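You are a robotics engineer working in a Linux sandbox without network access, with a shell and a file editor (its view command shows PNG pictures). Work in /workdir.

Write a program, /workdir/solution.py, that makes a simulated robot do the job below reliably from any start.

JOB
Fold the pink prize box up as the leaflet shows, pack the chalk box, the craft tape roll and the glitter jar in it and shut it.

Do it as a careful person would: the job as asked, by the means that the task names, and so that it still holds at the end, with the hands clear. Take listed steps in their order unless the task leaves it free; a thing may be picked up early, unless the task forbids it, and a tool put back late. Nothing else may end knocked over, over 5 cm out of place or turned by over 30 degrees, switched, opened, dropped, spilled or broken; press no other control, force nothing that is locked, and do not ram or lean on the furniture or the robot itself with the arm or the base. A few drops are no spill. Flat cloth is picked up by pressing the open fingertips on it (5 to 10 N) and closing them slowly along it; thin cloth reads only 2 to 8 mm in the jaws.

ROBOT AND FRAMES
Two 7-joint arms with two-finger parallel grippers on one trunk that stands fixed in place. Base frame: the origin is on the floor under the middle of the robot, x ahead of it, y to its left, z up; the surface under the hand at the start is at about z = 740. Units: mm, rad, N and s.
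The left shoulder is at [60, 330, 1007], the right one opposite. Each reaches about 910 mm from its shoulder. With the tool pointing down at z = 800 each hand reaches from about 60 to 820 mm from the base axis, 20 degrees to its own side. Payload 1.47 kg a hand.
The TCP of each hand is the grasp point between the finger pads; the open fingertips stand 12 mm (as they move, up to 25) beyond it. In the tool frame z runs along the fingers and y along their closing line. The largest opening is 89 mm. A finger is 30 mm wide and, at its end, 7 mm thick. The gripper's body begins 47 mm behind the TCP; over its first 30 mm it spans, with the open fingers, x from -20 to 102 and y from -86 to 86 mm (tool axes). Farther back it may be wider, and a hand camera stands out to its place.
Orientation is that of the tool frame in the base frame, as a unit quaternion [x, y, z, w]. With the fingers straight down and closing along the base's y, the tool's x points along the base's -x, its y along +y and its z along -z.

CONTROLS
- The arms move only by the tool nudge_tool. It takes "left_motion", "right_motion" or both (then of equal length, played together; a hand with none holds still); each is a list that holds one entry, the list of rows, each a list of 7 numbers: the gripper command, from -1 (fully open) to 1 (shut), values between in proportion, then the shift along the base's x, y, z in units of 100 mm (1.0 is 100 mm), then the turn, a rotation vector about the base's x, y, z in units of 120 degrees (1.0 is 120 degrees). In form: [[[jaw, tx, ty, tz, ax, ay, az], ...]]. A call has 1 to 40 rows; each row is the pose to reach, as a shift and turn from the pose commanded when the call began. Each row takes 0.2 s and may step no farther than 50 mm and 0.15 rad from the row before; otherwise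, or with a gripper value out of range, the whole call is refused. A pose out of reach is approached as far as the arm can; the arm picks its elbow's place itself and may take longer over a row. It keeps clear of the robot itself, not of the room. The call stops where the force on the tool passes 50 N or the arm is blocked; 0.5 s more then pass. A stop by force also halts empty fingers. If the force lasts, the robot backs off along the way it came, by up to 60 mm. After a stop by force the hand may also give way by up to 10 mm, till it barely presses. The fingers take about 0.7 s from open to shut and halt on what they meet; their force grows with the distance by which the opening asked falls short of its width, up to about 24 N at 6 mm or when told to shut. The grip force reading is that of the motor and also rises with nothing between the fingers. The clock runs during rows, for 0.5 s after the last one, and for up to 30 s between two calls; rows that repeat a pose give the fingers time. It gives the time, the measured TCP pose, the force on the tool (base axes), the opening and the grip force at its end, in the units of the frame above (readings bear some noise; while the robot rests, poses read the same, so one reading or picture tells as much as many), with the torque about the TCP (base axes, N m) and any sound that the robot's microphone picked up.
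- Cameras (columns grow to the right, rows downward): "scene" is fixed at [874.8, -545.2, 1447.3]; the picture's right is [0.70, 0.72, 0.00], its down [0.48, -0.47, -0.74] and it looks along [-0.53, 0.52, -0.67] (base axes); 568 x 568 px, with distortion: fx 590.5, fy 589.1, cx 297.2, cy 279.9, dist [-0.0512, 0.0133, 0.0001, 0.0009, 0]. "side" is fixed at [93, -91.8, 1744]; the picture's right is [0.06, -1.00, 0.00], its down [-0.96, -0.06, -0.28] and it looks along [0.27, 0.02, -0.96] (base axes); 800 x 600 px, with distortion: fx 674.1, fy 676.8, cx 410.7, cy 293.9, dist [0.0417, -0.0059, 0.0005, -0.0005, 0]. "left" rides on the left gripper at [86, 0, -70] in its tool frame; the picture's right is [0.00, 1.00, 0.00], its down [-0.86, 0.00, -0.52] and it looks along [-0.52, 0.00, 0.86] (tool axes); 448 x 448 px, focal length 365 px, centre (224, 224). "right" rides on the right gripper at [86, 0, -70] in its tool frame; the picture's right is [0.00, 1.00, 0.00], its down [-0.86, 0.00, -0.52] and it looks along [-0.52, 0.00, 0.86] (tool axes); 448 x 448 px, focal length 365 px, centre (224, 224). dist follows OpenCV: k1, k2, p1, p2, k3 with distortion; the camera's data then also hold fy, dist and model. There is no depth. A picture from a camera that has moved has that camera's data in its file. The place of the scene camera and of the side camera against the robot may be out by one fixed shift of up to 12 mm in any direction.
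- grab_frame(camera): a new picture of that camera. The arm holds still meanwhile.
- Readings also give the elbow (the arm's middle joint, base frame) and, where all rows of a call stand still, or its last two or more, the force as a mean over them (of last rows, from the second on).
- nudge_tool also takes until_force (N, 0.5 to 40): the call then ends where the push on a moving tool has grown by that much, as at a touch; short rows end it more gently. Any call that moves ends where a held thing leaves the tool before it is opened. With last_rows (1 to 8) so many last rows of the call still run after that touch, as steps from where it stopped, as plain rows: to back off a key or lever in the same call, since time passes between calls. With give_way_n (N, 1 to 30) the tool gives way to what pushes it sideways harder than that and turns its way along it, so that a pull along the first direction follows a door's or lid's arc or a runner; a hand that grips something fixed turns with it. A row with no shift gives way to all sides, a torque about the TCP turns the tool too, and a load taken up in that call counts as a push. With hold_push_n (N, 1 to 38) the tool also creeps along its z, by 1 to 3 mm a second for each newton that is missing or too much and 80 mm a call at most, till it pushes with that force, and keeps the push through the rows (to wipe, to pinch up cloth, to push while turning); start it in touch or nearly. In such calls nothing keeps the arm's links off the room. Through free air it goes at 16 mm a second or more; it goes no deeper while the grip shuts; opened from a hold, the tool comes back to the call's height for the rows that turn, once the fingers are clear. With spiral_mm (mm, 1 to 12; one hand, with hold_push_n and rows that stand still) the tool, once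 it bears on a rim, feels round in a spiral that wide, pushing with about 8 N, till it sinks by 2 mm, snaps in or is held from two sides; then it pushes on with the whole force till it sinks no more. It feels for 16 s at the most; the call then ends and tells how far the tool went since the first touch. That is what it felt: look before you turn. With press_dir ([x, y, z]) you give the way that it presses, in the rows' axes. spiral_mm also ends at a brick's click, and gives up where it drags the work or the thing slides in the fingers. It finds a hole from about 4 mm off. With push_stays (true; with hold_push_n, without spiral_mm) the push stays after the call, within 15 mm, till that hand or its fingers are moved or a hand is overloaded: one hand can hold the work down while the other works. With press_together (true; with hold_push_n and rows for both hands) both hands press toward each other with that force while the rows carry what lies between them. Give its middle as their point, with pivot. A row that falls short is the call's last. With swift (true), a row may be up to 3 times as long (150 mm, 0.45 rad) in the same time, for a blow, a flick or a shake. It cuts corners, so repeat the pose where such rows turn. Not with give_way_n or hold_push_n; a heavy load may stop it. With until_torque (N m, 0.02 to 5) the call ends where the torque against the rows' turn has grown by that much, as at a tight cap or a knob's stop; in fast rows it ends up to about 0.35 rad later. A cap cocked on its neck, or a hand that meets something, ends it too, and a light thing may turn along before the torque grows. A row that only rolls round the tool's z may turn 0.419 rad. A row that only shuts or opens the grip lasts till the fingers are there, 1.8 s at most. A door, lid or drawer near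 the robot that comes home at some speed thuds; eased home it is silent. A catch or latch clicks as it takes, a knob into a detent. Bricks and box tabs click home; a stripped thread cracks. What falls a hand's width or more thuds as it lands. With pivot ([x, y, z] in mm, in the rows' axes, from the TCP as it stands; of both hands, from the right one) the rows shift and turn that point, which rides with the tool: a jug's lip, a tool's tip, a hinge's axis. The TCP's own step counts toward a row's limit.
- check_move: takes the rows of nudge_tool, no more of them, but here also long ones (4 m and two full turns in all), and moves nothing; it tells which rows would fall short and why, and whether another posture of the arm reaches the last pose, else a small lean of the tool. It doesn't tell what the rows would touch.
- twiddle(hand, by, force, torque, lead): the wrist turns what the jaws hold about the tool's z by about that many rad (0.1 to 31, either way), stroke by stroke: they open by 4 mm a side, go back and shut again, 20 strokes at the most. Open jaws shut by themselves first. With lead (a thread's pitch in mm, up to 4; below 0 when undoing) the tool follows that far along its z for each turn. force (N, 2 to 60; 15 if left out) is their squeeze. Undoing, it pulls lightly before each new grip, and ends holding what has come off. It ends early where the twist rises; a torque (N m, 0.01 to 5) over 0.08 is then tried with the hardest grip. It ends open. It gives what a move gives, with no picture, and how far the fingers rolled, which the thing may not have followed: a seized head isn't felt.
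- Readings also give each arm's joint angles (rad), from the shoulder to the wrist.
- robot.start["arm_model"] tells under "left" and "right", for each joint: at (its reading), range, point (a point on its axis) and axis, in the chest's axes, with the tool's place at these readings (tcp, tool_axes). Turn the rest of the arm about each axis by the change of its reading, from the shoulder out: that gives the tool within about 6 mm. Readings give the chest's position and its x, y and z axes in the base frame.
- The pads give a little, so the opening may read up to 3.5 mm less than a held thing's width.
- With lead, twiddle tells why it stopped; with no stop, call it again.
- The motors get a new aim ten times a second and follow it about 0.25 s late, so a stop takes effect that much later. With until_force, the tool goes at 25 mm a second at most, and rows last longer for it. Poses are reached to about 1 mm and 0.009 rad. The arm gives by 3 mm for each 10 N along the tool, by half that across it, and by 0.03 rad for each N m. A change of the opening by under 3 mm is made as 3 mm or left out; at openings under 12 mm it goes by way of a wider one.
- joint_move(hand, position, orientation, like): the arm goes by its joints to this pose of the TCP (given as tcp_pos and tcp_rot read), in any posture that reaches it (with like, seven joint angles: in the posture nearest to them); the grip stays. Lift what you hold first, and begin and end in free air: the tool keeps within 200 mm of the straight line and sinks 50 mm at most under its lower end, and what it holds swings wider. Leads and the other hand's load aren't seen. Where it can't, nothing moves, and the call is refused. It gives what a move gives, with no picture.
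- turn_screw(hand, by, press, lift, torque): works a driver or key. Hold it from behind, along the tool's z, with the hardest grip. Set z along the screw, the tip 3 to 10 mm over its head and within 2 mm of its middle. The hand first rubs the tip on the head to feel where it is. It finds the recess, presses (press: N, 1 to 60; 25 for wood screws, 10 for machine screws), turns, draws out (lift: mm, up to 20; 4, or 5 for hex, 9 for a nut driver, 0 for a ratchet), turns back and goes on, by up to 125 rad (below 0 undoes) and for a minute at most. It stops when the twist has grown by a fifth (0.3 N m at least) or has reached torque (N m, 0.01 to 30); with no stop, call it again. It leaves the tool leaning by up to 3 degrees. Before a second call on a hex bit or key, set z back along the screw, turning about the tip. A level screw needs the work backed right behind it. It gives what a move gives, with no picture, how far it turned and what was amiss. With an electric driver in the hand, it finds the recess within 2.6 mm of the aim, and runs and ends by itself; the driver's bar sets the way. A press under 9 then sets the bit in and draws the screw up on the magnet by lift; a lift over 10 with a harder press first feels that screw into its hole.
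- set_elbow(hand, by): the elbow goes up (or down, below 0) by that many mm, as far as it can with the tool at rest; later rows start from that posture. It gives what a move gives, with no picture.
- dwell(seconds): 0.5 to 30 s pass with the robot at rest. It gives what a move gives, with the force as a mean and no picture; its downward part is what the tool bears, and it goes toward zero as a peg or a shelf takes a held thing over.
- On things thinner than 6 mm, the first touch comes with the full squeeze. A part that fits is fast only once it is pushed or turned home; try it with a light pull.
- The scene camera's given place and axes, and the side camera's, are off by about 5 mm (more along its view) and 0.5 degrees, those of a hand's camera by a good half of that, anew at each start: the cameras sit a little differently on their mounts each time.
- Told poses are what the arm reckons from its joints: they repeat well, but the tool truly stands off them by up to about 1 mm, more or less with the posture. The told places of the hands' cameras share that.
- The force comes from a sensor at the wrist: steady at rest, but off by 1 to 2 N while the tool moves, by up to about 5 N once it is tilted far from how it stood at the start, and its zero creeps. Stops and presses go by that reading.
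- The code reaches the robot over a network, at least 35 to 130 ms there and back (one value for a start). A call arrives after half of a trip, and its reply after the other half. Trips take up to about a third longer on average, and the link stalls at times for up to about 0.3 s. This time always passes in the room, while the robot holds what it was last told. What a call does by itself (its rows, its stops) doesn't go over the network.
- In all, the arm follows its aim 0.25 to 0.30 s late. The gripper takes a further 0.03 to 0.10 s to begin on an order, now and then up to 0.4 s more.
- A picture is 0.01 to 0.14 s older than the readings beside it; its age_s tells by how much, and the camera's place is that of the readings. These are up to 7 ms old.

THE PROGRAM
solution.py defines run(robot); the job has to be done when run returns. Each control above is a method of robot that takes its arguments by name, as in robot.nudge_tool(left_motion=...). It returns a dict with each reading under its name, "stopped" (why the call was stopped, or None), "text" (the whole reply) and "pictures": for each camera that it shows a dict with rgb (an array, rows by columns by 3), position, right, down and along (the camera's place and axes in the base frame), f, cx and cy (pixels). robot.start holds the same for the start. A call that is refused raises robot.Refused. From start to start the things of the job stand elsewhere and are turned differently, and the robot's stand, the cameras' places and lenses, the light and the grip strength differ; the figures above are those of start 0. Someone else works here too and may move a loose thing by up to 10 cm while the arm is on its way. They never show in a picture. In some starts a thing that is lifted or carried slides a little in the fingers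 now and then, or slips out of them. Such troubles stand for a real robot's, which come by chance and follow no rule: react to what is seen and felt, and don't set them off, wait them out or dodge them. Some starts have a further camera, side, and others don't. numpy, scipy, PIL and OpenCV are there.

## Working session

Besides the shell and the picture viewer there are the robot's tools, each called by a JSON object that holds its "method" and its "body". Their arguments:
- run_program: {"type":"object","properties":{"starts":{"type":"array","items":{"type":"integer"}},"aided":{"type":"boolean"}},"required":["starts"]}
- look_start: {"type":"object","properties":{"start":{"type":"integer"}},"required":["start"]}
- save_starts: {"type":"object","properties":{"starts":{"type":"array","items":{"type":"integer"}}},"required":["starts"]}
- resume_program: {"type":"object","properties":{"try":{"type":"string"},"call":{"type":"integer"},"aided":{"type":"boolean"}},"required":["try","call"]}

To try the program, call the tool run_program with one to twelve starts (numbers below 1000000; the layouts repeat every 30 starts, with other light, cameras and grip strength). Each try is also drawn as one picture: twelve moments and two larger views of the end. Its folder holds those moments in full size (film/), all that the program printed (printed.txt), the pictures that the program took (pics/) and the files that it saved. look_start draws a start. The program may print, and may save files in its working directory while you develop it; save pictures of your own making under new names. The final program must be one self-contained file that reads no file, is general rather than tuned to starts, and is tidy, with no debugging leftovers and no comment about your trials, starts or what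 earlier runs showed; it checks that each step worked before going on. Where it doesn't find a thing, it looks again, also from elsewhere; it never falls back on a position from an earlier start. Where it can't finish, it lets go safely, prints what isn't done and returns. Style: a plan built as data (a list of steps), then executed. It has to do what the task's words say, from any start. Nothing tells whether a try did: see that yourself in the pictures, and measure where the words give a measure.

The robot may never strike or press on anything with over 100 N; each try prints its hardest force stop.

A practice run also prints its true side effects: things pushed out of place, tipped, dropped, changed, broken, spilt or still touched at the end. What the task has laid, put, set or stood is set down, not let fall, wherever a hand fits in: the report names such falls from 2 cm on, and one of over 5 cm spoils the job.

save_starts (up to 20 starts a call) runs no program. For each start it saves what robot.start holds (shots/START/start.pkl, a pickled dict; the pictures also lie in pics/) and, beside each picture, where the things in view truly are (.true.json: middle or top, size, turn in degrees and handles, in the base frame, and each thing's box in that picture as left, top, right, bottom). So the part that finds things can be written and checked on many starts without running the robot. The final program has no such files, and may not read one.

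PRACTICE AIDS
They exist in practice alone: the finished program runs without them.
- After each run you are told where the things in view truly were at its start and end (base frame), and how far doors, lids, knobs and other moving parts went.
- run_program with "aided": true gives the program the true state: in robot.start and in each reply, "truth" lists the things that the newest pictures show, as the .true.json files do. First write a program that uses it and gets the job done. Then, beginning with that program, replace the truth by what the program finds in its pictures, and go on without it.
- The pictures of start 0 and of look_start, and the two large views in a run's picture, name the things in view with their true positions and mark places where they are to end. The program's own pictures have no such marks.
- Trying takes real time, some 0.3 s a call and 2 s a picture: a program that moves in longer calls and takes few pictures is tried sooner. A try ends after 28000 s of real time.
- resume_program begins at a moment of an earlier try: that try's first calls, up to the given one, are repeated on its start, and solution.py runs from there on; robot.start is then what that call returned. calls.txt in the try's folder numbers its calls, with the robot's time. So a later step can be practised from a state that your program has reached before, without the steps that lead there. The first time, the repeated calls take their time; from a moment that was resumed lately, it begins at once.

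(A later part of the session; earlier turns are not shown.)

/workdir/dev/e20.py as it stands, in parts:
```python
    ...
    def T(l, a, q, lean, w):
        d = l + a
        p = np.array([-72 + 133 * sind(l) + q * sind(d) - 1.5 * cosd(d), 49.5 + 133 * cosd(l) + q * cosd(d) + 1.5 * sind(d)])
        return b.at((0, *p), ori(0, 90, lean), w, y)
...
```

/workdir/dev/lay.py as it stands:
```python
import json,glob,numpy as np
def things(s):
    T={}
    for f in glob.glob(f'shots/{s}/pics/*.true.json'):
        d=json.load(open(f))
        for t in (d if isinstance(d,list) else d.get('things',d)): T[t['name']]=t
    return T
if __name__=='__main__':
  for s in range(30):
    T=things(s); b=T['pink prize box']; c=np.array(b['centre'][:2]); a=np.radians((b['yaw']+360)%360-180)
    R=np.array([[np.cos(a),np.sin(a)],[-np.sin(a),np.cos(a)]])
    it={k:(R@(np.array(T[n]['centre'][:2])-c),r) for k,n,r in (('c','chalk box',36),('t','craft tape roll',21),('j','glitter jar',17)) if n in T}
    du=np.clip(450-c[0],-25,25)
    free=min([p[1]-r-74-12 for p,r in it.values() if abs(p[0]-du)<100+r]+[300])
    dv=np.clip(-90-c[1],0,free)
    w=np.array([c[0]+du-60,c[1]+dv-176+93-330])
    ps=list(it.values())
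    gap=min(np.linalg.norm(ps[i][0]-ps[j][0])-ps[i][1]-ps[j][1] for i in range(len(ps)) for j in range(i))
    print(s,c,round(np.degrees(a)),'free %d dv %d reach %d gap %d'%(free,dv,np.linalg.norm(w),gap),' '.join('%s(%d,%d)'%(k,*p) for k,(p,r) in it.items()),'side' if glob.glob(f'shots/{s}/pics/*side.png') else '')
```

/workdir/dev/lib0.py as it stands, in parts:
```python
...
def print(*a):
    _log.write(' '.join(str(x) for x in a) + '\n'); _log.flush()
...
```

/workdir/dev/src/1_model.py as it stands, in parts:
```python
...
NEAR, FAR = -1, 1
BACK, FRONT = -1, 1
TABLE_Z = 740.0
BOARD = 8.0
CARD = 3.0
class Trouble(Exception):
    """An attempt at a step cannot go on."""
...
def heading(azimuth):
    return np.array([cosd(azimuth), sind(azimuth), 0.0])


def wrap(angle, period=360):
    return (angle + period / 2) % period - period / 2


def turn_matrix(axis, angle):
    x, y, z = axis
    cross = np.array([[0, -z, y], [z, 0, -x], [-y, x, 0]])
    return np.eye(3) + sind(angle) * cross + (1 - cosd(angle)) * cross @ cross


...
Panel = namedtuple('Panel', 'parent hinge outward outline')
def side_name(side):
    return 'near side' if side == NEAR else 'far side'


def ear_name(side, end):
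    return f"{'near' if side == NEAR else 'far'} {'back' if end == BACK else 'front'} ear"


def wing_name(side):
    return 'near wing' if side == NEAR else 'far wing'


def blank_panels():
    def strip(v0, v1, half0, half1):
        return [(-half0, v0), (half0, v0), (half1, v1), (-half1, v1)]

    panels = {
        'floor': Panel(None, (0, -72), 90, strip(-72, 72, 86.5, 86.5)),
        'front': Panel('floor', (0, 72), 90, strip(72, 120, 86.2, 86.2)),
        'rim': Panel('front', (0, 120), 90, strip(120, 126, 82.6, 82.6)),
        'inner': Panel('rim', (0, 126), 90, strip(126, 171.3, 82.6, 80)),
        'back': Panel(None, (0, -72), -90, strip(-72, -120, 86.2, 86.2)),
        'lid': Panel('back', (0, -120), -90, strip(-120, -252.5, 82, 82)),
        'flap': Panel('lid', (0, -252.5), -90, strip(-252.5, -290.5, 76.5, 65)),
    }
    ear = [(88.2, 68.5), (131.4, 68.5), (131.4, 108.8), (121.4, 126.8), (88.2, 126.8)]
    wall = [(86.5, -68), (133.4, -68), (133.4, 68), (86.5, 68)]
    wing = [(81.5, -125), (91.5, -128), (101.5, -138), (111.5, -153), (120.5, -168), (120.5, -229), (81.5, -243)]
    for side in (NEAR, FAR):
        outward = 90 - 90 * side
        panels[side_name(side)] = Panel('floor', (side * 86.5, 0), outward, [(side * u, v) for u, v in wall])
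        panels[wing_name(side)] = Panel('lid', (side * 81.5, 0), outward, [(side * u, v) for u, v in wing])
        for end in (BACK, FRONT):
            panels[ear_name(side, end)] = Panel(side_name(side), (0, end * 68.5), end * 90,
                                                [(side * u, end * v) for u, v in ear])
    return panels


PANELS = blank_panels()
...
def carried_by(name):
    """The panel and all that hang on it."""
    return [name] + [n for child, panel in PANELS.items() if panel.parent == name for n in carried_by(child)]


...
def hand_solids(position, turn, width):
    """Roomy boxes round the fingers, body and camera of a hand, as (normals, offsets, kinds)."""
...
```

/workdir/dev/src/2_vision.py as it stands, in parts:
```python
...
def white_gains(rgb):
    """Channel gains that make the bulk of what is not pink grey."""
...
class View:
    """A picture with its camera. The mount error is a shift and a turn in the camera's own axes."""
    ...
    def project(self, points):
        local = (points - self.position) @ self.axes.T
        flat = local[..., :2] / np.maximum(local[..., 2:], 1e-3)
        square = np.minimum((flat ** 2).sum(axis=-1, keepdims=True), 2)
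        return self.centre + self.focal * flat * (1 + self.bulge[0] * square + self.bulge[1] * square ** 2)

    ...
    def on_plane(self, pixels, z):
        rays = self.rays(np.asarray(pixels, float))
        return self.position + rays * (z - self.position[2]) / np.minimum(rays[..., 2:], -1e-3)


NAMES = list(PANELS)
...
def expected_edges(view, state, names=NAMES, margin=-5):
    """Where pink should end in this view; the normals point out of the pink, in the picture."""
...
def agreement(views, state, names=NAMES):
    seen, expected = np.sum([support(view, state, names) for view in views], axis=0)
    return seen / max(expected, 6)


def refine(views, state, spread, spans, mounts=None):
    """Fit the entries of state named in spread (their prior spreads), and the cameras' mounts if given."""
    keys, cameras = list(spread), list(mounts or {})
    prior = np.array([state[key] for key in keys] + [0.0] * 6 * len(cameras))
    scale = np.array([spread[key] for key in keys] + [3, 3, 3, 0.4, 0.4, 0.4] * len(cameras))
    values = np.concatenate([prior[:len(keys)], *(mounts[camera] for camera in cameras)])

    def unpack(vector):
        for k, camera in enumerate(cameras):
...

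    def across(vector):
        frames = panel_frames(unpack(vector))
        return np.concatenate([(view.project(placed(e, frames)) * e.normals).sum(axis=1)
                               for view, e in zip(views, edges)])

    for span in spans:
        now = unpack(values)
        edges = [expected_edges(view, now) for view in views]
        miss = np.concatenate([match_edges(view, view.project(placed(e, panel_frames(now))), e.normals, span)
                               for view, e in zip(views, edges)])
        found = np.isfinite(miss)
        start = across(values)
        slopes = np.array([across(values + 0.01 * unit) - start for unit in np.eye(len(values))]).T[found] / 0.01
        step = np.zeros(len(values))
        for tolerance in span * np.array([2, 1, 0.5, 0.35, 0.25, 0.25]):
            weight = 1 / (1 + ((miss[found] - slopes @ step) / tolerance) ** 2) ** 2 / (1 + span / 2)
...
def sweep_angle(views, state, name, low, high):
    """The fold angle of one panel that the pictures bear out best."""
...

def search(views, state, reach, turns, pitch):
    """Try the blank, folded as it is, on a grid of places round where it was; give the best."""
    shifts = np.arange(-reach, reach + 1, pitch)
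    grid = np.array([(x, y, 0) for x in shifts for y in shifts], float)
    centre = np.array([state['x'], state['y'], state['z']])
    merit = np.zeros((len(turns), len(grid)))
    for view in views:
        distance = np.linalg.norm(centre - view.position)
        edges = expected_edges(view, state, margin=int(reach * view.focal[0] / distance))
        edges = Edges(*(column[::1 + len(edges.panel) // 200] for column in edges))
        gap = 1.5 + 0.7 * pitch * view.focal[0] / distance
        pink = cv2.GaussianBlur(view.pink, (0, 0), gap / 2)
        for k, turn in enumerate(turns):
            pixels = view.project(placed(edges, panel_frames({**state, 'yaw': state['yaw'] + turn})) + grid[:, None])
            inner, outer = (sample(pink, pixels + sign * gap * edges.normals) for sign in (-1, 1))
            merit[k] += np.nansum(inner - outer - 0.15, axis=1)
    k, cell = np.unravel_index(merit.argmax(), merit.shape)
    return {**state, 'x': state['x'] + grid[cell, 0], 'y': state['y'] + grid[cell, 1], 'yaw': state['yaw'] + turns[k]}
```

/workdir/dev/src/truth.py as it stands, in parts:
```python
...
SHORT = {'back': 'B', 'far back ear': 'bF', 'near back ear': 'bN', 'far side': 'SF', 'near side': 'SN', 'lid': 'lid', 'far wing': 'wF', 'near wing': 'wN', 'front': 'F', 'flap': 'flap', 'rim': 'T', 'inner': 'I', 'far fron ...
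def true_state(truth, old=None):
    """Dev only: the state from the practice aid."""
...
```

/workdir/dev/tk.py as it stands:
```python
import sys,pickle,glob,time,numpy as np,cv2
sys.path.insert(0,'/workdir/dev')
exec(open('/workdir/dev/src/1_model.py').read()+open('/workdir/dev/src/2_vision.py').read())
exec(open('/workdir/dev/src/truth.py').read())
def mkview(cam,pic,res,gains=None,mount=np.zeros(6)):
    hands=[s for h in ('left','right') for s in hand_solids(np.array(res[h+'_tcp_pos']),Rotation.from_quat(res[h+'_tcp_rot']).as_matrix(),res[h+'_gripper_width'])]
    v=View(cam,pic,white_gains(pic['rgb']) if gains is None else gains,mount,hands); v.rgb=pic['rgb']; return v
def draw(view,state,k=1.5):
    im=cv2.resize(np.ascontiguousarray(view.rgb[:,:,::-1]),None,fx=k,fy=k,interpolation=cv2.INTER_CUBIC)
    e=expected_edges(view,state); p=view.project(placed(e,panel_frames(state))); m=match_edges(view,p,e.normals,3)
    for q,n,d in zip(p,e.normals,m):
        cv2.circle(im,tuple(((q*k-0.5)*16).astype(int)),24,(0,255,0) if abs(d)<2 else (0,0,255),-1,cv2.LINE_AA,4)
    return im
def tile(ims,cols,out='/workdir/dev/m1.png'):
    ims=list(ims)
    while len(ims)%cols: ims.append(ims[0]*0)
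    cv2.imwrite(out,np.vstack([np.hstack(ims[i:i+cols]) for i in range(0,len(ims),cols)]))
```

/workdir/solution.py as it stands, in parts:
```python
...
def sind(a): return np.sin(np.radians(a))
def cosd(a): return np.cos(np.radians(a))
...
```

View /workdir/dev/m1.png

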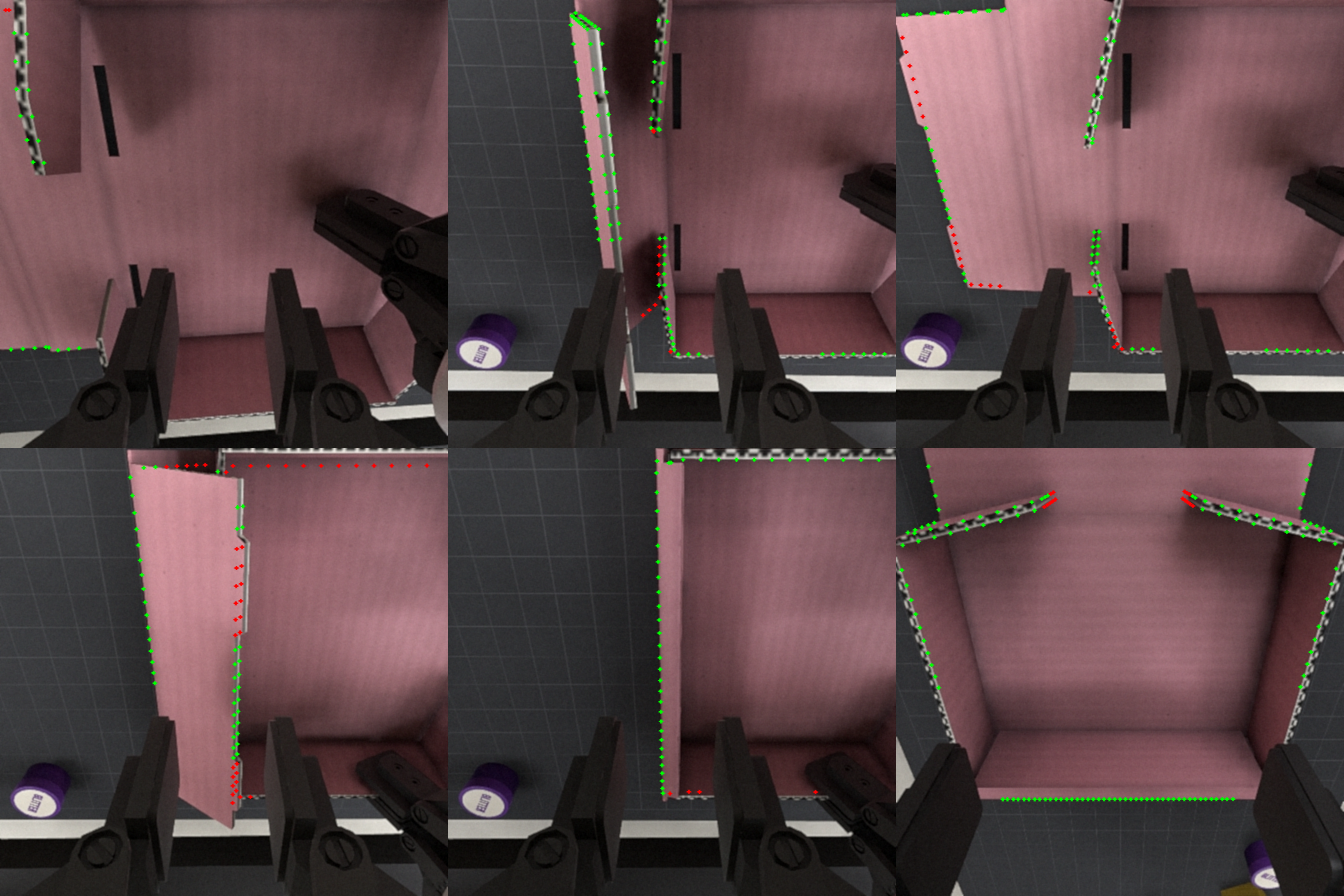

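```bash
cd /workdir; cut -c1-150 runs/028_start0/log.txt | head -16; echo; cut -c1-170 runs/029_start0/log.txt | head -20; echo; cut -c1-170 runs/030_start0/log.txt; cut -c1-170 runs/025_start0/log.txt | sed -n 3,15p
```

```text
#1 snap 01 scene B=39 SL=90 SR=90 T=92 bL=90 bR=90 flap=73 wL=96 wR=91 ~box=417,-135,795,y179,t39
#2 112 r (0.1,-243.5,28.7) e0.2 F(-0.5,-3.4,-0.7) w24 | flap=108
#4 back r (-0.9,-270.4,21.6) e2.7 F(-0.2,-0.4,-1.4) w24 | flap=64
#5 up r (0.5,-339.9,150.9) e1.0 F(-0.2,0.1,-1.3) w0 | 
#7 over l (0.6,5.5,170.5) e1.1 F(-0.1,-0.3,0.0) w0 | F=89 I=87
#8 snap 02 scene B=39 F=89 I=87 SL=90 SR=90 T=92 bL=90 bR=90 flap=64 wL=96 ~box=417,-135,795,y179,t39
#9 rock l (0.4,72.9,54.3) e0.8 F(-0.2,-0.3,-0.3) w0 | B=41 ~box=417,-118,749,y179,t0
#11 up l (0.8,90.3,100.9) e1.2 F(-0.0,0.1,0.1) w40 | 
#12 snap 03 scene B=41 F=89 I=87 SL=90 SR=90 T=92 bL=90 bR=90 flap=64 ~box=417,-118,749,y179,t0
#13  l (0.3,73.5,59.7) e0.7 F(-0.1,0.2,0.1) w40 |  the right forearm leant on something, up to 22 N stopped in row 3 (right hand): the arm was blocked
#13  r (-0.1,-329.0,119.9) e5.6 F(-0.8,0.5,-1.3) w0 |  the right forearm leant on something, up to 22 N stopped in row 3 (right hand): the arm was blo
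#14 rim l (0.5,74.3,48.8) e8.8 F(-0.1,0.9,0.8) w40 |  the right forearm leant on something, up to 8 N
#15 hold l (1.1,72.7,48.2) e1.6 F(-2.7,3.1,11.9) w41 | F=91 the right forearm leant on something, up to 7 N
#16 snap 04 scene B=41 F=91 I=87 SL=90 SR=90 T=92 bL=90 bR=90 flap=64 ~box=417,-118,749,y179,t0
#17 B r (0.2,-91.5,166.0) e0.4 F(-0.7,-0.5,-1.1) w0 | B=81 lid=5 ~box=418,-118,749,y179,t0 the right forearm leant on something, up to 6 N
#18 45 r (-0.4,-2.1,127.5) e0.6 F(-0.8,-1.3,-0.6) w0 | B=91 lid=42 ~box=418,-118,750,y179,t0

#1 snap 01 scene B=41 F=89 I=87 SL=90 SR=90 T=92 bL=90 bR=90 flap=64 ~box=417,-118,749,y179,t0
[88.0, -371.1, 1301.0] [0.614, -0.061, -1.227, 2.227, 0.394, 1.264, -0.766] t: 496.8
left_tcp_pos: [420.7, -17.7, 870.8]
left_tcp_rot: [0.695, 0.685, -0.155, 0.155]
left_contact_force: [-0.2, 0.2, 0.2]
left_moment: [-0.01, -0.04, 0.01]
left_gripper_width: 39.6
left_grip_force
[192.7, -329.0, 1273.1]
#4 rim l (0.4,76.1,47.7) e7.8 F(-0.5,0.7,1.1) w40 | 
#5 hold l (1.3,74.8,47.0) e1.6 F(-3.5,3.7,13.7) w41 | F=91
#6 B r (-0.8,-91.4,167.4) e1.3 F(-0.1,-0.5,-1.1) w0 | B=82 lid=5 wL=96 wR=91 ~box=418,-118,749,y179,t0
#7 52 r (-0.3,-39.6,81.9) e1.7 F(-0.2,-0.7,1.5) w0 | B=91 flap=63 lid=45
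#8 off l (0.4,75.9,53.2) e7.8 F(-0.1,0.1,0.2) w40 | F=89 stopped in row 4 (left hand): the held thing left the tool; the comman
#9 off l (1.5,75.2,61.4) e0.6 F(-0.3,0.2,0.1) w40 | 
#10 off l (0.3,129.3,129.7) e0.7 F(-0.0,0.9,0.4) w49 | lid=43 ~box=417,-117,749,y179,t0
#11 63 r (-0.1,-34.4,75.6) e2.2 F(-0.1,-1.4,1.7) w0 | lid=54 ~box=417,-116,749,y179,t0
#12 snap 02 scene B=91 I=87 SL=90 SR=90 T=92 bL=90 bR=90 flap=63 lid=54 wL=96 wR=91 ~box=417,-116,749,y179,t0
#13 near l (-0.2,69.5,98.5) e0.8 F(-0.5,1.0,0.9) w49 | flap=77 lid=56
#14 85 l (0.3,61.9,89.0) e0.5 F(0.1,1.5,1.4) w49 | B=90 flap=92 lid=57 ~box=417,-117,749,y179,t0

#1 snap 01 scene B=88 F=89 I=87 T=92 bL=90 bR=90 flap=104 lid=59 wL=96 wR=91 ~box=417,-117,749,y179,t0
#2 down l (-1.2,60.9,56.3) e2.1 F(-0.6,3.6,-1.0) w40 | B=90 flap=98 lid=77 ~box=418,-117,749,y179,t0
#2 down r (0.4,-28.1,61.2) e2.6 F(-1.5,-2.3,5.7) w0 | 
#3 snap 02 scene B=90 F=89 I=87 T=92 bL=90 bR=90 flap=98 lid=77 wL=96 wR=91 ~box=418,-117,749,y179,t0
#4 off l (-0.3,119.1,127.9) e0.6 F(-0.1,-0.0,0.0) w39 | SL=90 SR=90 flap=97 lid=80
#5 snap 03 scene B=90 SL=90 SR=90 T=92 bL=90 bR=90 flap=97 lid=80 wL=96 wR=91 ~box=418,-117,749,y179,t0
#6 85 r (0.3,-26.7,54.9) e1.1 F(0.7,-0.4,1.7) w0 | B=91 flap=93 lid=87
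#7 90 r (0.5,-26.7,51.0) e1.1 F(-2.4,-0.8,5.2) w0 | B=90 flap=88 lid=93
#8 press r (0.7,-26.5,50.9) e1.3 F(-5.5,-2.0,13.2) w0 | B=91 lid=92
#10 snap 04 scene B=91 SL=90 SR=90 T=92 bL=90 bR=90 flap=88 lid=92 wL=96 wR=91 ~box=419,-117,749,y179,t0
#12 away r (0.5,-198.8,149.6) e1.3 F(-0.1,0.3,-0.4) w0 | B=88 flap=86 lid=94
#13 snap 05 scene B=88 F=89 I=87 SL=90 SR=90 T=92 bR=90 flap=86 lid=94 wL=96 wR=91 ~box=419,-117,749,y179,t0
#15 snap 06 scene B=88 F=89 I=87 SL=90 SR=90 T=92 bR=90 flap=86 lid=94 wL=96 wR=91 ~box=419,-117,749,y179,t0
#2 up r (-80.0,-204.2,40.7) e43.8 F(0.1,-0.2,0.0) w24 |  right hand out of reach, approached as far as the arm can: row 1 (row 1: the arm would meet the robot's body; sho
[0.529, -0.799, -0.993, 3.147, -1.424, 0.497, 2.47]
#3 round r (109.8,-311.2,89.3) e1.4 F(-0.6,-0.1,-0.3) w44 | 
#8 edge r (119.1,-208.5,3.9) e4.3 F(11.2,0.2,-1.0) w46 | wL=6 ~box=416,-134,795,y179,t39
#9 pry r (104.9,-208.7,30.1) e4.3 F(8.6,-0.1,3.9) w46 | wL=50
#11 under r (121.0,-207.9,2.4) e0.7 F(-0.6,0.0,-0.4) w30 | wL=21 ~box=416,-135,795,y179,t39
#12 edge r (114.8,-207.3,6.2) e7.6 F(5.7,1.4,0.9) w31 | wL=25
#13 pry2 r (103.2,-207.4,21.2) e2.0 F(4.7,1.5,-0.5) w31 | wL=53
#14 in r (87.9,-207.4,28.5) e1.0 F(3.2,1.1,0.3) w31 | wL=78
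#15 135 r (60.6,-208.8,23.0) e1.3 F(3.0,0.9,0.7) w24 | wL=133
#16 162 r (52.6,-208.7,12.7) e1.4 F(1.8,0.2,2.1) w24 | wL=160
    B=39 SL=90 SR=90 T=92 bL=90 bR=90 flap=1 wL=161 wR=91 ~box=416,-135,795,y179,t39 (1.8,-0.3,1.6)
#18 back r (85.3,-208.5,27.9) e3.4 F(-0.9,0.0,-0.8) w24 | wL=96
```

```bash
cd /workdir; python3 - <<'E'
import re
p='dev/src/1_model.py'; s=open(p).read()
s=s.replace("""        for end in (BACK, FRONT):
            panels[ear_name""","""        panels[f'tab {side}'] = Panel('inner', (0, 171.3), 90, [(side * u, v) for u, v in tab])
        for end in (BACK, FRONT):
            panels[ear_name""")
s=s.replace("""    wall = [(86.5""","""    tab = [(30, 171.3), (63, 171.3), (62, 174), (31, 174)]
    wall = [(86.5""")
open(p,'w').write(s)
p='dev/src/2_vision.py'; s=open(p).read()
s=s.replace("def refine(views, state, spread, spans, mounts=None):","def refine(views, state, spread, spans, names=NAMES, mounts=None):")
s=s.replace("edges = [expected_edges(view, now) for view in views]","edges = [expected_edges(view, now, names) for view in views]")
s=s.replace("def search(views, state, reach, turns, pitch):","def search(views, state, reach, turns, pitch, names=NAMES):")
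s=s.replace("expected_edges(view, state, margin=int(","expected_edges(view, state, names, margin=int(")
s+='''def track(views, state, play, ranges, reach):
    """Update the state from the views: first its place, then the angles in ranges, then all together.

    play gives the spread of the angles that may have changed a little."""
    moved = {name for key in ranges for name in carried_by(key)}
    trusted = [name for name in NAMES if name not in moved]
    far = reach > 40
    state = search(views, state, reach, np.arange(-20, 21, 4) if far else (-2, 0, 2), 8 if far else 4, trusted)
    spread = {'x': 6, 'y': 6, 'yaw': 2, **play}
    state = refine(views, state, spread, (8, 5), trusted)
    for name, (low, high) in ranges.items():
        state[name] = sweep_angle(views, state, name, low, high)
    return refine(views, state, {**spread, **dict.fromkeys(ranges, 6)}, (5, 3, 3))


# ---------------------------------------------------------------------------------------------------
# Seeing the items: the outline of each patch of the item's colour is fitted with the item's shape.

Item = namedtuple('Item', 'name length width height round tint threshold berth')
Sighting = namedtuple('Sighting', 'centre yaw misfit')

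CHALK = Item('chalk box', 62, 36, 20, False, lambda r, g, b: np.minimum(r, g) - b, 0.40, (0, -2, 90))
TAPE = Item('craft tape roll', 42, 42, 20, True, lambda r, g, b: np.minimum(g, b) - r, 0.20, (-47, -2, 0))
JAR = Item('glitter jar', 34, 34, 24, True, lambda r, g, b: np.minimum(r, b - 0.15 * r) - g, 0.10, (48, -2, 0))
ITEMS = (CHALK, TAPE, JAR)
COMPASS = np.array([heading(azimuth)[:2] for azimuth in range(0, 360, 10)])


def footprint(item, centre, yaw):
    """Points round the foot of an item."""
    if item.round:
        return centre + np.array([heading(azimuth) for azimuth in range(0, 360, 12)]) * item.width / 2
    return centre + np.array([a * item.length / 2 * heading(yaw) + b * item.width / 2 * heading(yaw + 90)
                              for a, b in ((1, 1), (-1, 1), (-1, -1), (1, -1))])


def fit_item(view, item, outline, z):
    """The place on the level z at which the item's silhouette is most like this outline."""
    extent = (outline @ COMPASS.T).max(axis=0)
    ground = view.on_plane(outline, z + item.height / 2)
    (x, y), (long, short), angle = cv2.minAreaRect(ground[:, :2].astype(np.float32))

    def misses(guess):
        foot = footprint(item, np.array([guess[0], guess[1], z]), guess[2])
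        corners = view.project(np.vstack([foot, foot + (0, 0, item.height)]))
        return (corners @ COMPASS.T).max(axis=0) - extent

    guess = np.array([x, y, angle + (90 if long < short else 0)])
    for _ in range(6):
        miss = misses(guess)
        slopes = np.array([misses(guess + 0.3 * unit) - miss for unit in np.eye(3)]).T / 0.3
        guess -= np.linalg.solve(slopes.T @ slopes + np.diag([0.1, 0.1, 1.0 + 1e6 * item.round]), slopes.T @ miss)
    centre = np.array([guess[0], guess[1], z])
    misfit = np.sqrt(np.mean(misses(guess) ** 2)) * np.linalg.norm(centre - view.position) / view.focal[0]
    return Sighting(centre, wrap(guess[2], 180), misfit)


def find_item(view, item, z):
    """The best sighting of an item that is wholly in the picture, or None."""
    share = item.tint(*view.colour.transpose(2, 0, 1)) / (view.colour.max(axis=2) + 20)
    mask = (cv2.GaussianBlur(share, (0, 0), 0.8) > item.threshold).astype(np.uint8)
    mask = cv2.morphologyEx(mask, cv2.MORPH_CLOSE, np.ones((5, 5), np.uint8))
    sightings = []
    for contour in cv2.findContours(mask, cv2.RETR_EXTERNAL, cv2.CHAIN_APPROX_NONE)[0]:
        hull = cv2.convexHull(contour)
        outline = hull[:, 0] + 0.5
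        if cv2.contourArea(hull) > 120 and outline.min() > 2 and (outline < view.size - 2).all():
            sightings.append(fit_item(view, item, outline, z))
    return min((s for s in sightings if s.misfit < 5), key=lambda s: s.misfit, default=None)


'''
open(p,'w').write(s)
E
cat > dev/src/3_arms.py <<'E'
# ---------------------------------------------------------------------------------------------------
# Moving the arms. A pose is [x, y, z of the TCP, azimuth of the hand's camera, lean toward x,
# lean toward y, opening]; the lean is that of the hand's upper end.

HANDS = ('left', 'right')
DOWN = Rotation.from_quat([0, 1, 0, 0])
OPEN = 89.0


def tip_reach(width):
    """How far the fingertips stand beyond the TCP."""
    return np.sqrt(55 ** 2 - (width / 2 - 8.8) ** 2) - 29.3


def orientation(pose):
    lean = Rotation.from_rotvec([-pose[5], pose[4], 0], degrees=True)
    return lean * Rotation.from_euler('z', pose[3] - 180, degrees=True) * DOWN


def shifted(pose, shift, width=None):
    return np.r_[pose[:3] + shift, pose[3:6], pose[6] if width is None else width]


class Arms:
    """Plays ways made of poses, and keeps track of the pose that each arm was last told."""

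    def __init__(self, robot):
        self.robot, self.reading = robot, robot.start
        self.heard = ''
        self.told = {'left': np.r_[0, 0, 0, -90, 0, 0, OPEN], 'right': np.r_[0, 0, 0, 90, 0, 0, OPEN]}
        self.told = {hand: self.measured(hand) for hand in HANDS}

    def measured(self, hand):
        turn = Rotation.from_quat(self.reading[hand + '_tcp_rot'])
        up = -turn.apply([0, 0, 1])
        lean = up[:2] * np.degrees(np.arccos(np.clip(up[2], -1, 1))) / max(np.hypot(*up[:2]), 1e-9)
        camera = (Rotation.from_rotvec([lean[1], -lean[0], 0], degrees=True) * turn).apply([1, 0, 0])
        before = self.told[hand]
        azimuth = before[3] + wrap(np.degrees(np.arctan2(camera[1], camera[0])) - before[3])
        return np.r_[self.reading[hand + '_tcp_pos'], azimuth, lean, before[6]]

    def force(self, hand):
        return np.linalg.norm(self.reading[hand + '_contact_force'])

    def width(self, hand):
        return self.reading[hand + '_gripper_width']

    def solids(self):
        return [solid for hand in HANDS for solid in hand_solids(
            np.array(self.reading[hand + '_tcp_pos']), orientation(self.measured(hand)).as_matrix(), self.width(hand))]

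    def rows(self, hand, way, step):
        rows, here = [], self.told[hand]
        for pose in way:
            change = pose - here
            turn = np.hypot(*change[4:6]) + abs(change[3])
            count = max(1, int(np.ceil(max(np.linalg.norm(change[:3]) / step, turn / 8))))
            rows += [here + change * (k + 1) / count for k in range(count)]
            here = pose
        return rows

    def motion(self, hand, rows):
        start = self.told[hand]
        back = orientation(start).inv()
        return [[[float(np.clip(1 - 2 * row[6] / OPEN, -1, 1)), *((row[:3] - start[:3]) / 100).tolist(),
                  *((orientation(row) * back).as_rotvec(degrees=True) / 120).tolist()] for row in rows]]

    def play(self, ways, step=40, **options):
        """Play each hand's way, all at once. Gives whether they ran to their ends."""
        plan = {hand: self.rows(hand, way, step) for hand, way in ways.items()}
        count = max(map(len, plan.values()))
        plan = {hand: rows + rows[-1:] * (count - len(rows)) for hand, rows in plan.items()}
        done = 0
        for _ in range(count // 40 + 8):
            part = {hand: rows[done:done + 40] for hand, rows in plan.items()}
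            reply = self.robot.nudge_tool(**{hand + '_motion': self.motion(hand, rows) for hand, rows in part.items()},
                                          **options)
            self.note(reply)
            for hand, rows in part.items():
                self.told[hand] = rows[-1]
                if reply['stopped'] or 'hold_push_n' in options or 'out of reach' in reply['text']:
                    self.told[hand] = self.measured(hand)
            if 'passed its limit' in reply['text'] or 'was blocked' in reply['text']:
                raise Trouble('a hand met something')
            if reply['stopped'] and 'left the tool' not in reply['text']:
                return False
            if reply['stopped']:
                done += int(np.argmin(sum(np.linalg.norm((np.array(rows) - self.told[hand])[:, :6], axis=1)
                                          for hand, rows in part.items())))
            else:
                done += 40
            if done >= count:
                return True
        raise Trouble('the arm keeps stopping')

    def note(self, reply):
        self.reading = reply
        self.heard += reply['text'].partition('heard:')[2].partition('\n')[0]

    def move(self, hand, *way, step=40, **options):
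        return self.play({hand: way}, step, **options)

    def travel(self, hand, *way, step=40, **options):
        """A move that ends in free air, where the pose that is read is the pose that the arm was told."""
        finished = self.move(hand, *way, step=step, **options)
        error = self.measured(hand) - self.told[hand]
        self.told[hand] = self.told[hand] + error * (1 if np.linalg.norm(error[:3]) > 1.5 else 0.5)
        return finished

    def reach(self, hand, *way, step=40):
        """Travel, and make sure of having arrived."""
        self.travel(hand, *way, step=step)
        if np.linalg.norm((self.told[hand] - way[-1])[:3]) > 3:
            self.travel(hand, way[-1], step=step)
        if np.linalg.norm((self.told[hand] - way[-1])[:3]) > 6:
            raise Trouble(f'the {hand} hand cannot get there')

    def rise(self, hand, by, width=None):
        self.travel(hand, shifted(self.told[hand], (0, 0, by), width))

    def set_width(self, hand, width, rows=3):
        self.move(hand, *[shifted(self.told[hand], 0, width)] * rows)

    def touch(self, hand, pose, force, step=3):
        """Go toward a pose until something is felt. Gives whether it was."""
        return not self.move(hand, pose, step=step, until_force=force)

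    def push(self, hand, force, direction, way=None, step=3, **options):
        way = way or [self.told[hand]] * 5
        self.move(hand, *way, step=step, hold_push_n=force, press_dir=[float(k) for k in direction], **options)

    def insist(self, hand, pose, most):
        """Make up for the give of the arm until the tool itself is at the pose, with a force up to most."""
        for _ in range(4):
            error = (pose - self.measured(hand))[:3]
            if np.linalg.norm(error) < 1.2 or self.force(hand) > most:
                return
            self.move(hand, shifted(self.told[hand], error * min(1, 5 / np.linalg.norm(error))), step=3)

    def dwell(self, seconds):
        self.note(self.robot.dwell(seconds=seconds))

    def raise_elbow(self, hand):
        if self.reading[hand + '_elbow'][2] < 1230:
            self.note(self.robot.set_elbow(hand=hand, by=250))
            self.told[hand] = self.measured(hand)


E
cat > /tmp/t3.py <<'E'
exec(open('/workdir/dev/tk.py').read())
from lay import things
for s in range(30):
    d=pickle.load(open(f'shots/{s}/start.pkl','rb')); T=things(s); o=[]
    for c in ('left','right'):
      v=mkview(c,d['pictures'][c],d)
      for it in ITEMS:
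        t=T[it.name]; q=v.project(np.array(t['centre'])); f=find_item(v,it,748.)
        vis=(q>30).all() and (q<418).all() and q[1]<290
        if f: o.append('%s%s(%.0f,%.0f%s m%.1f)'%(c[0],it.name[:2],*(f.centre[:2]-t['centre'][:2]),'' if it.round else ',y%d'%wrap(f.yaw-t['yaw'],180),f.misfit))
        elif vis: o.append(c[0]+it.name[:2]+' MISSED')
    print(s,*o)
E
python3 /tmp/t3.py
```

```text
0 lcr(0,-0 m1.4)
1 lch(-3,0,y1 m1.7) lcr(-3,0 m0.9)
2 lch(3,-1,y0 m1.7) lgl(2,-1 m0.9)
3 lcr(1,-2 m0.7) lgl(0,-1 m1.1)
4 lch(-0,-2,y0 m1.7) lcr(-1,-2 m1.0) lgl(-1,-2 m1.8)
5 lch(2,-2,y1 m1.7) lcr(1,-3 m1.2)
6 lch(4,0,y0 m1.0) lgl(1,-1 m3.8)
7 lcr(-2,6 m0.6) lgl(-0,3 m0.5)
8 lch(4,3,y0 m2.2) lgl(-2,2 m4.6)
9 lch(5,4,y1 m2.3)
10 lcr(-1,-4 m1.0) lgl(-1,-4 m0.5)
11 lgl(-6,-1 m4.7)
12 lch(3,-0,y1 m3.1) lgl(4,-2 m0.5)
13 lch(-1,-0,y0 m1.7) lcr(-7,1 m1.9) lgl(-2,-1 m2.2)
14 lch(5,-2,y0 m2.0) lcr(6,-2 m0.9) lgl(4,-2 m2.0)
15 lch(1,1,y0 m1.3) lcr(0,2 m0.8)
16 lgl(3,-2 m0.5)
17 lgl(1,2 m2.4)
18 lch(-2,-3,y0 m2.0) lgl(-4,-3 m0.8)
19 lch(-5,-3,y1 m3.2) lcr(-4,-3 m0.6)
20 lcr(2,-0 m1.0) lgl(3,-1 m0.8)
21 lcr(-4,-2 m1.6) lgl(-5,-1 m3.1)
22 lcr(1,-1 m1.2) lgl(3,-4 m1.1)
23 lcr(-5,-4 m1.2) lgl(-5,-7 m0.6)
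24 lch(5,-1,y0 m1.3) lcr(4,-0 m1.0)
25 lch(2,-5,y-1 m2.1) lcr(2,-3 m1.1)
26 lch(2,3,y0 m1.4) lcr(-1,4 m2.4) lgl(2,2 m0.6)
27 lch(2,6,y0 m2.0)
28 lch(4,-1,y0 m1.8) lcr(3,-0 m1.5) lgl(2,-2 m0.8)
29 lcr(3,0 m1.1) lgl(4,-1 m0.6)
```

```bash
cd /workdir; cat > dev/src/4_job.py <<'E'
# ---------------------------------------------------------------------------------------------------
# What the program knows about the work, and the moves that all steps share.

DOWNWARD = (0, 0, -1)
SHOULDERS = {'left': (60, 330), 'right': (60, -330)}


class Job:
    def __init__(self, robot):
        self.robot, self.arms = robot, Arms(robot)
        self.gains = {camera: white_gains(picture['rgb']) for camera, picture in robot.start['pictures'].items()}
        self.mounts = {camera: np.zeros(6) for camera in self.gains}
        x, y, _ = np.mean([robot.start[hand + '_tcp_pos'] for hand in HANDS], axis=0)
        self.state = {**dict.fromkeys(PANELS, 0.0), 'x': x, 'y': y, 'z': TABLE_Z + BOARD, 'yaw': 0.0}
        self.play = {}
        self.posts = dict.fromkeys(HANDS)
        self.sightings = {}
        self.overfold = {}
        self.attempt = 0

    def to_base(self, point):
        return turn_matrix((0, 0, 1), self.state['yaw']) @ point + [self.state[key] for key in 'xyz']

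    def to_box(self, points):
        return (points - np.array([self.state[key] for key in 'xyz'])) @ turn_matrix((0, 0, 1), self.state['yaw'])

    def tip(self, u, v, h, camera, width=0.0, lean=(0, 0), pad=None):
        """The pose with the middle of the fingertips at this place, or the tip of the pad on the side named."""
        yaw = self.state['yaw']
        pose = np.r_[0, 0, 0, camera + yaw, turn_matrix((0, 0, 1), yaw)[:2, :2] @ lean, width]
        turn = orientation(pose)
        across = 0 if pad is None else np.sign(turn.apply([0, 1, 0]) @ heading(pad + yaw)) * width / 2
        return shifted(pose, self.to_base([u, v, h]) - turn.apply([0, across, tip_reach(width)]))

    def view(self, camera):
        picture = self.robot.grab_frame(camera=camera)['pictures'][camera]
        view = View(camera, picture, self.gains[camera], self.mounts[camera], self.arms.solids())
        if camera in HANDS:
            for item in ITEMS:
                sighting = find_item(view, item, self.state['z'])
                if sighting and sighting.misfit < 3.5:
                    self.sightings[item] = sighting
        return view

    def look(self, hand, u, v, camera, ranges=None, height=160):
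        """Update the box's place, and the angles in ranges, from over this place; from higher up if need be."""
        views = []
        for higher, reach in ((0, 24), (50, 130)):
            self.arms.travel(hand, self.tip(u, v, height + higher, camera, OPEN))
            views.append(self.view(hand))
            state = track(views, self.state, self.play, ranges or {}, reach)
            if agreement(views, state) > 0.6:
                self.state = state
                return
        raise Trouble('the box does not look as it should')

    def bear_on(self, hand, pose, force):
        """Come down toward the pose until the hand touches, and leave it pressing there."""
        if not self.arms.touch(hand, pose, 5, step=5):
            raise Trouble('there is nothing to hold down')
        home = np.r_[SHOULDERS[hand] - pose[:2], 0]
        eased = shifted(self.arms.told[hand], 0.06 * force * home / np.linalg.norm(home))
        self.arms.push(hand, force, DOWNWARD, [eased] * 5, push_stays=True)

    def hold(self, hand, u, v, width, lean):
        """Hold the card down at this place, with the hand leaning toward its own side."""
        if self.posts[hand] != (u, v):
            self.let_go(hand)

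            def over(h):
                return self.tip(u, v, h, 90 * np.sign(lean), width, (0, lean))

            self.arms.reach(hand, over(100), over(60))
            self.bear_on(hand, over(-6), 28)
            self.posts[hand] = (u, v)
            if (self.arms.measured(hand) - over(0))[2] > 16:
                raise Trouble('something is under the holding hand')

    def let_go(self, hand):
        post, self.posts[hand] = self.posts[hand], None
        if post == 'pinch':
            self.arms.set_width(hand, 32)
        if post:
            self.arms.rise(hand, 85)

    def park(self, hand):
        self.let_go(hand)
        sign = 1 if hand == 'left' else -1
        self.arms.travel(hand, self.tip(0, 60 * sign + 250 * sign - 45, 190, 0, 50))
        self.arms.raise_elbow(hand)

    def stand_clear(self):
        """Let go of everything, go straight up and then aside."""
        for hand in HANDS:
            self.let_go(hand)
            self.arms.rise(hand, max(0, self.state['z'] + 150 - self.arms.told[hand][2]))
        for hand in HANDS:
            self.park(hand)

    def refit(self):
        """Find the box again with both hands' cameras, after an attempt that went wrong."""
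        views = []
        for hand, v, camera in (('left', 130, 90), ('right', -200, -90)):
            self.arms.travel(hand, self.tip(0, v, 220, camera, OPEN))
            views.append(self.view(hand))
        self.state = track(views, self.state, self.play, {}, 130)


E
cat > dev/src/5_fold.py <<'E'
# ---------------------------------------------------------------------------------------------------
# The steps. Each gives by how much it missed its aim; nothing or less means that it worked.

SET_SHARE = 0.6
SET_TIME = 10


def find_blank(job):
    """Find the flat blank, and learn from it how the hands' cameras truly sit."""
    arms = job.arms
    if job.attempt:
        arms.play({hand: [np.r_[450, sign * (330 - 90 * job.attempt), 1020, 0, 0, 0, OPEN]]
                   for hand, sign in zip(HANDS, (1, -1))})
    views = [job.view(camera) for camera in job.gains]
    job.state = search(views, job.state, 330, np.arange(-24, 25, 6), 12)
    job.state = refine(views, job.state, {'x': 20, 'y': 20, 'yaw': 5}, (16, 10, 6))
    if agreement(views, job.state) < 0.15:
        return 1
    views = []
    for camera, height, lean in ((-90, 190, 0), (0, 190, 0), (0, 100, 0), (90, 150, 15)):
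        arms.play({'left': [job.tip(0, 110, height, camera, OPEN, (0, lean))],
                   'right': [job.tip(0, -190, height, -camera, OPEN, (0, -lean))]})
        views += [job.view(hand) for hand in HANDS]
    job.state = search(views, job.state, 120, (-4, 0, 4), 8)
    arms.reach('left', job.tip(0, 30, 80, 90), job.tip(0, 30, 22, 90))
    if not arms.touch('left', job.tip(0, 30, -15, 90), 4):
        return 1
    job.state['z'] += (arms.measured('left') - job.tip(0, 30, CARD - 0.4, 90))[2]
    arms.travel('left', job.tip(0, 30, 160, 90, OPEN))
    views.append(job.view('left'))
    mounts = {hand: job.mounts[hand] for hand in HANDS}
    job.state = refine(views, job.state, {'x': 20, 'y': 20, 'yaw': 5}, (16, 10, 6, 4, 3, 3), mounts=mounts)
    fits = [agreement([view], job.state) for view in views]
    if min(fits) > 0.6:
        job.mounts.update(mounts)
    return 0.6 - min(fits)


def overfold(job, name, first, wanted):
    """How far to fold a crease so that it springs back to the wanted angle."""
    if name in job.overfold and job.state[name] > 50:
        job.overfold[name] = min(168, job.overfold[name] + (wanted - job.state[name]) / SET_SHARE)
    return job.overfold.setdefault(name, first)


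Flat = namedtuple('Flat', 'length camera first second sweep')
SIDE_WALL = Flat(47, -90, first=(70, 4), second=(70, 8), sweep=(36, 4))
WING = Flat(39, -90, first=(44, 6), second=(30, 10), sweep=(24, 10))
FLAP = Flat(38, 0, first=(44, 6), second=(30, 10), sweep=(24, 25))


def fold_flat(job, name, flat, hinge, top, aside=0):
    """With the right hand, prise a panel off the board by its edge, get under it and fold it over to top.

    flat gives the opening and the outward lean of the hand for the two prises and for the sweep."""
    arms, length, angle = job.arms, flat.length, job.state[name]
    outward = PANELS[name].outward
    out, inward = heading(outward)[:2], -heading(outward + job.state['yaw'])

    def pad(r, h, stance, along=0):
        return job.tip(*(hinge + r * out + (0, along)), h, flat.camera, stance[0], stance[1] * out, outward)

    def prise(force, start, end, step):
        arms.push('right', force, inward, [arms.told['right']] * 4)
        arc = [shifted(arms.told['right'], length * ((cosd(start) - cosd(a)) * inward + (0, 0, sind(a) - sind(start))))
               for a in np.linspace(start, end, 6)[1:]]
        arms.push('right', force, inward, arc, step=step)

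    def behind(a, r=length - 9):
        return pad(r * cosd(a) + 1.5 * sind(a), 1.5 + r * sind(a) - 1.5 * cosd(a), flat.sweep, aside)

    arms.reach('right', pad(length + 10, 80, flat.first))
    if angle < 12:
        arms.reach('right', pad(length + 9, 7, flat.first))
        arms.touch('right', pad(length + 9, -6, flat.first), 3, step=2)
        level = (arms.measured('right') - pad(length + 9, 0, flat.first))[2]
        arms.move('right', pad(length + 2, level + 0.2, flat.first))
        prise(13, 0, 42, 2)
        arms.travel('right', pad(length + 14, 0.67 * length, flat.second))
    if angle < 40:
        start = max(17, angle)
        level = max(3, length * sind(start) - 11)
        arms.travel('right', pad(length + 10, level, flat.second), pad(length * cosd(start) + 3, level, flat.second))
        prise(8, start, start + 29, 3)
        here = arms.told['right']
        arms.move('right', *[shifted(here, length * (a * inward + (0, 0, b))) for a, b in ((0.21, 0.15), (0.38, 0.22))],
                  step=4)
    else:
        arms.travel('right', pad(length + 5, length - 20, flat.sweep, aside), behind(min(angle - 15, 75), length - 13))
    arms.move('right', behind(90, length - 11), *[behind(a) for a in range(105, int(top) - 4, 15)], behind(top), step=4)
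    arms.insist('right', behind(top), 20)
    arms.dwell(SET_TIME)
    rest = SET_SHARE * top
    arms.move('right', *[behind(a) for a in np.arange(top - 15, rest - 20, -15)], behind(rest - 20), step=8)
    arms.travel('right', pad((length - 9) * cosd(rest - 20) + 6, 80, flat.sweep, aside))


def fold_side(job, side):
    name, ears = side_name(side), [ear_name(side, end) for end in (BACK, FRONT)]
    job.hold('left', 0, 45, 30, 25)
    job.look('right', side * 70, -15, -90, {name: (0, 110)} if job.attempt else None)
    if job.state[name] < 87:
        fold_flat(job, name, SIDE_WALL, np.array([side * 86.5, 10]), overfold(job, name, 148, 90), aside=-22)
        job.state.update({name: 90, **dict.fromkeys(ears, -20)})
        job.look('right', side * 70, -15, -90, {name: (0, 110), **dict.fromkeys(ears, (-70, 10))})
        job.play.update(dict.fromkeys([name, *ears], 3))
    return 86 - job.state[name]


def fold_ear(job, side, end, hand, post):
    """Turn the ear in between the nearly shut fingers, then push it farther with the corner of one pad."""
    arms, name = job.arms, ear_name(side, end)
    hinge = np.array([side * 86.5, end * 68.5])

    def along(a):
        return np.array([-side * sind(a), end * cosd(a)])

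    def fork(a, h=22, width=6, wide=1):
        return job.tip(*(hinge + 38 * along(a) + (side * wide, 0)), h, side * end * (a - 90), width)

    def behind(a, h=13):
        corner = hinge + 42 * along(a) + 1.5 * along(a - 90)
        return job.tip(*(corner - (side * 14.5, 0)), h, 0, 30, (0, end * 12), end * 90)

    other = HANDS[hand == 'left']
    if job.posts[hand]:
        job.hold(other, *post)
        job.let_go(hand)
    job.hold(other, *post)
    job.look(hand, side * 55, end * 60, -side * end * 90, {name: (-70, 110)})
    if job.state[name] < 86:
        start = max(0, job.state[name])
        wide = 12 if start < 20 else 0
        arms.reach(hand, fork(start, 90, 64, wide), fork(start, 22, 64, wide))
        arms.move(hand, fork(start, 22, 30, wide / 3), *[fork(start)] * 3)
        arms.move(hand, *[fork(a) for a in np.linspace(start, 90, 14)], step=20)
        top = overfold(job, name, 150, 90)
        arms.move(hand, job.tip(side * 40, end * 72, 18, 0, 30, (0, end * 6), end * 90),
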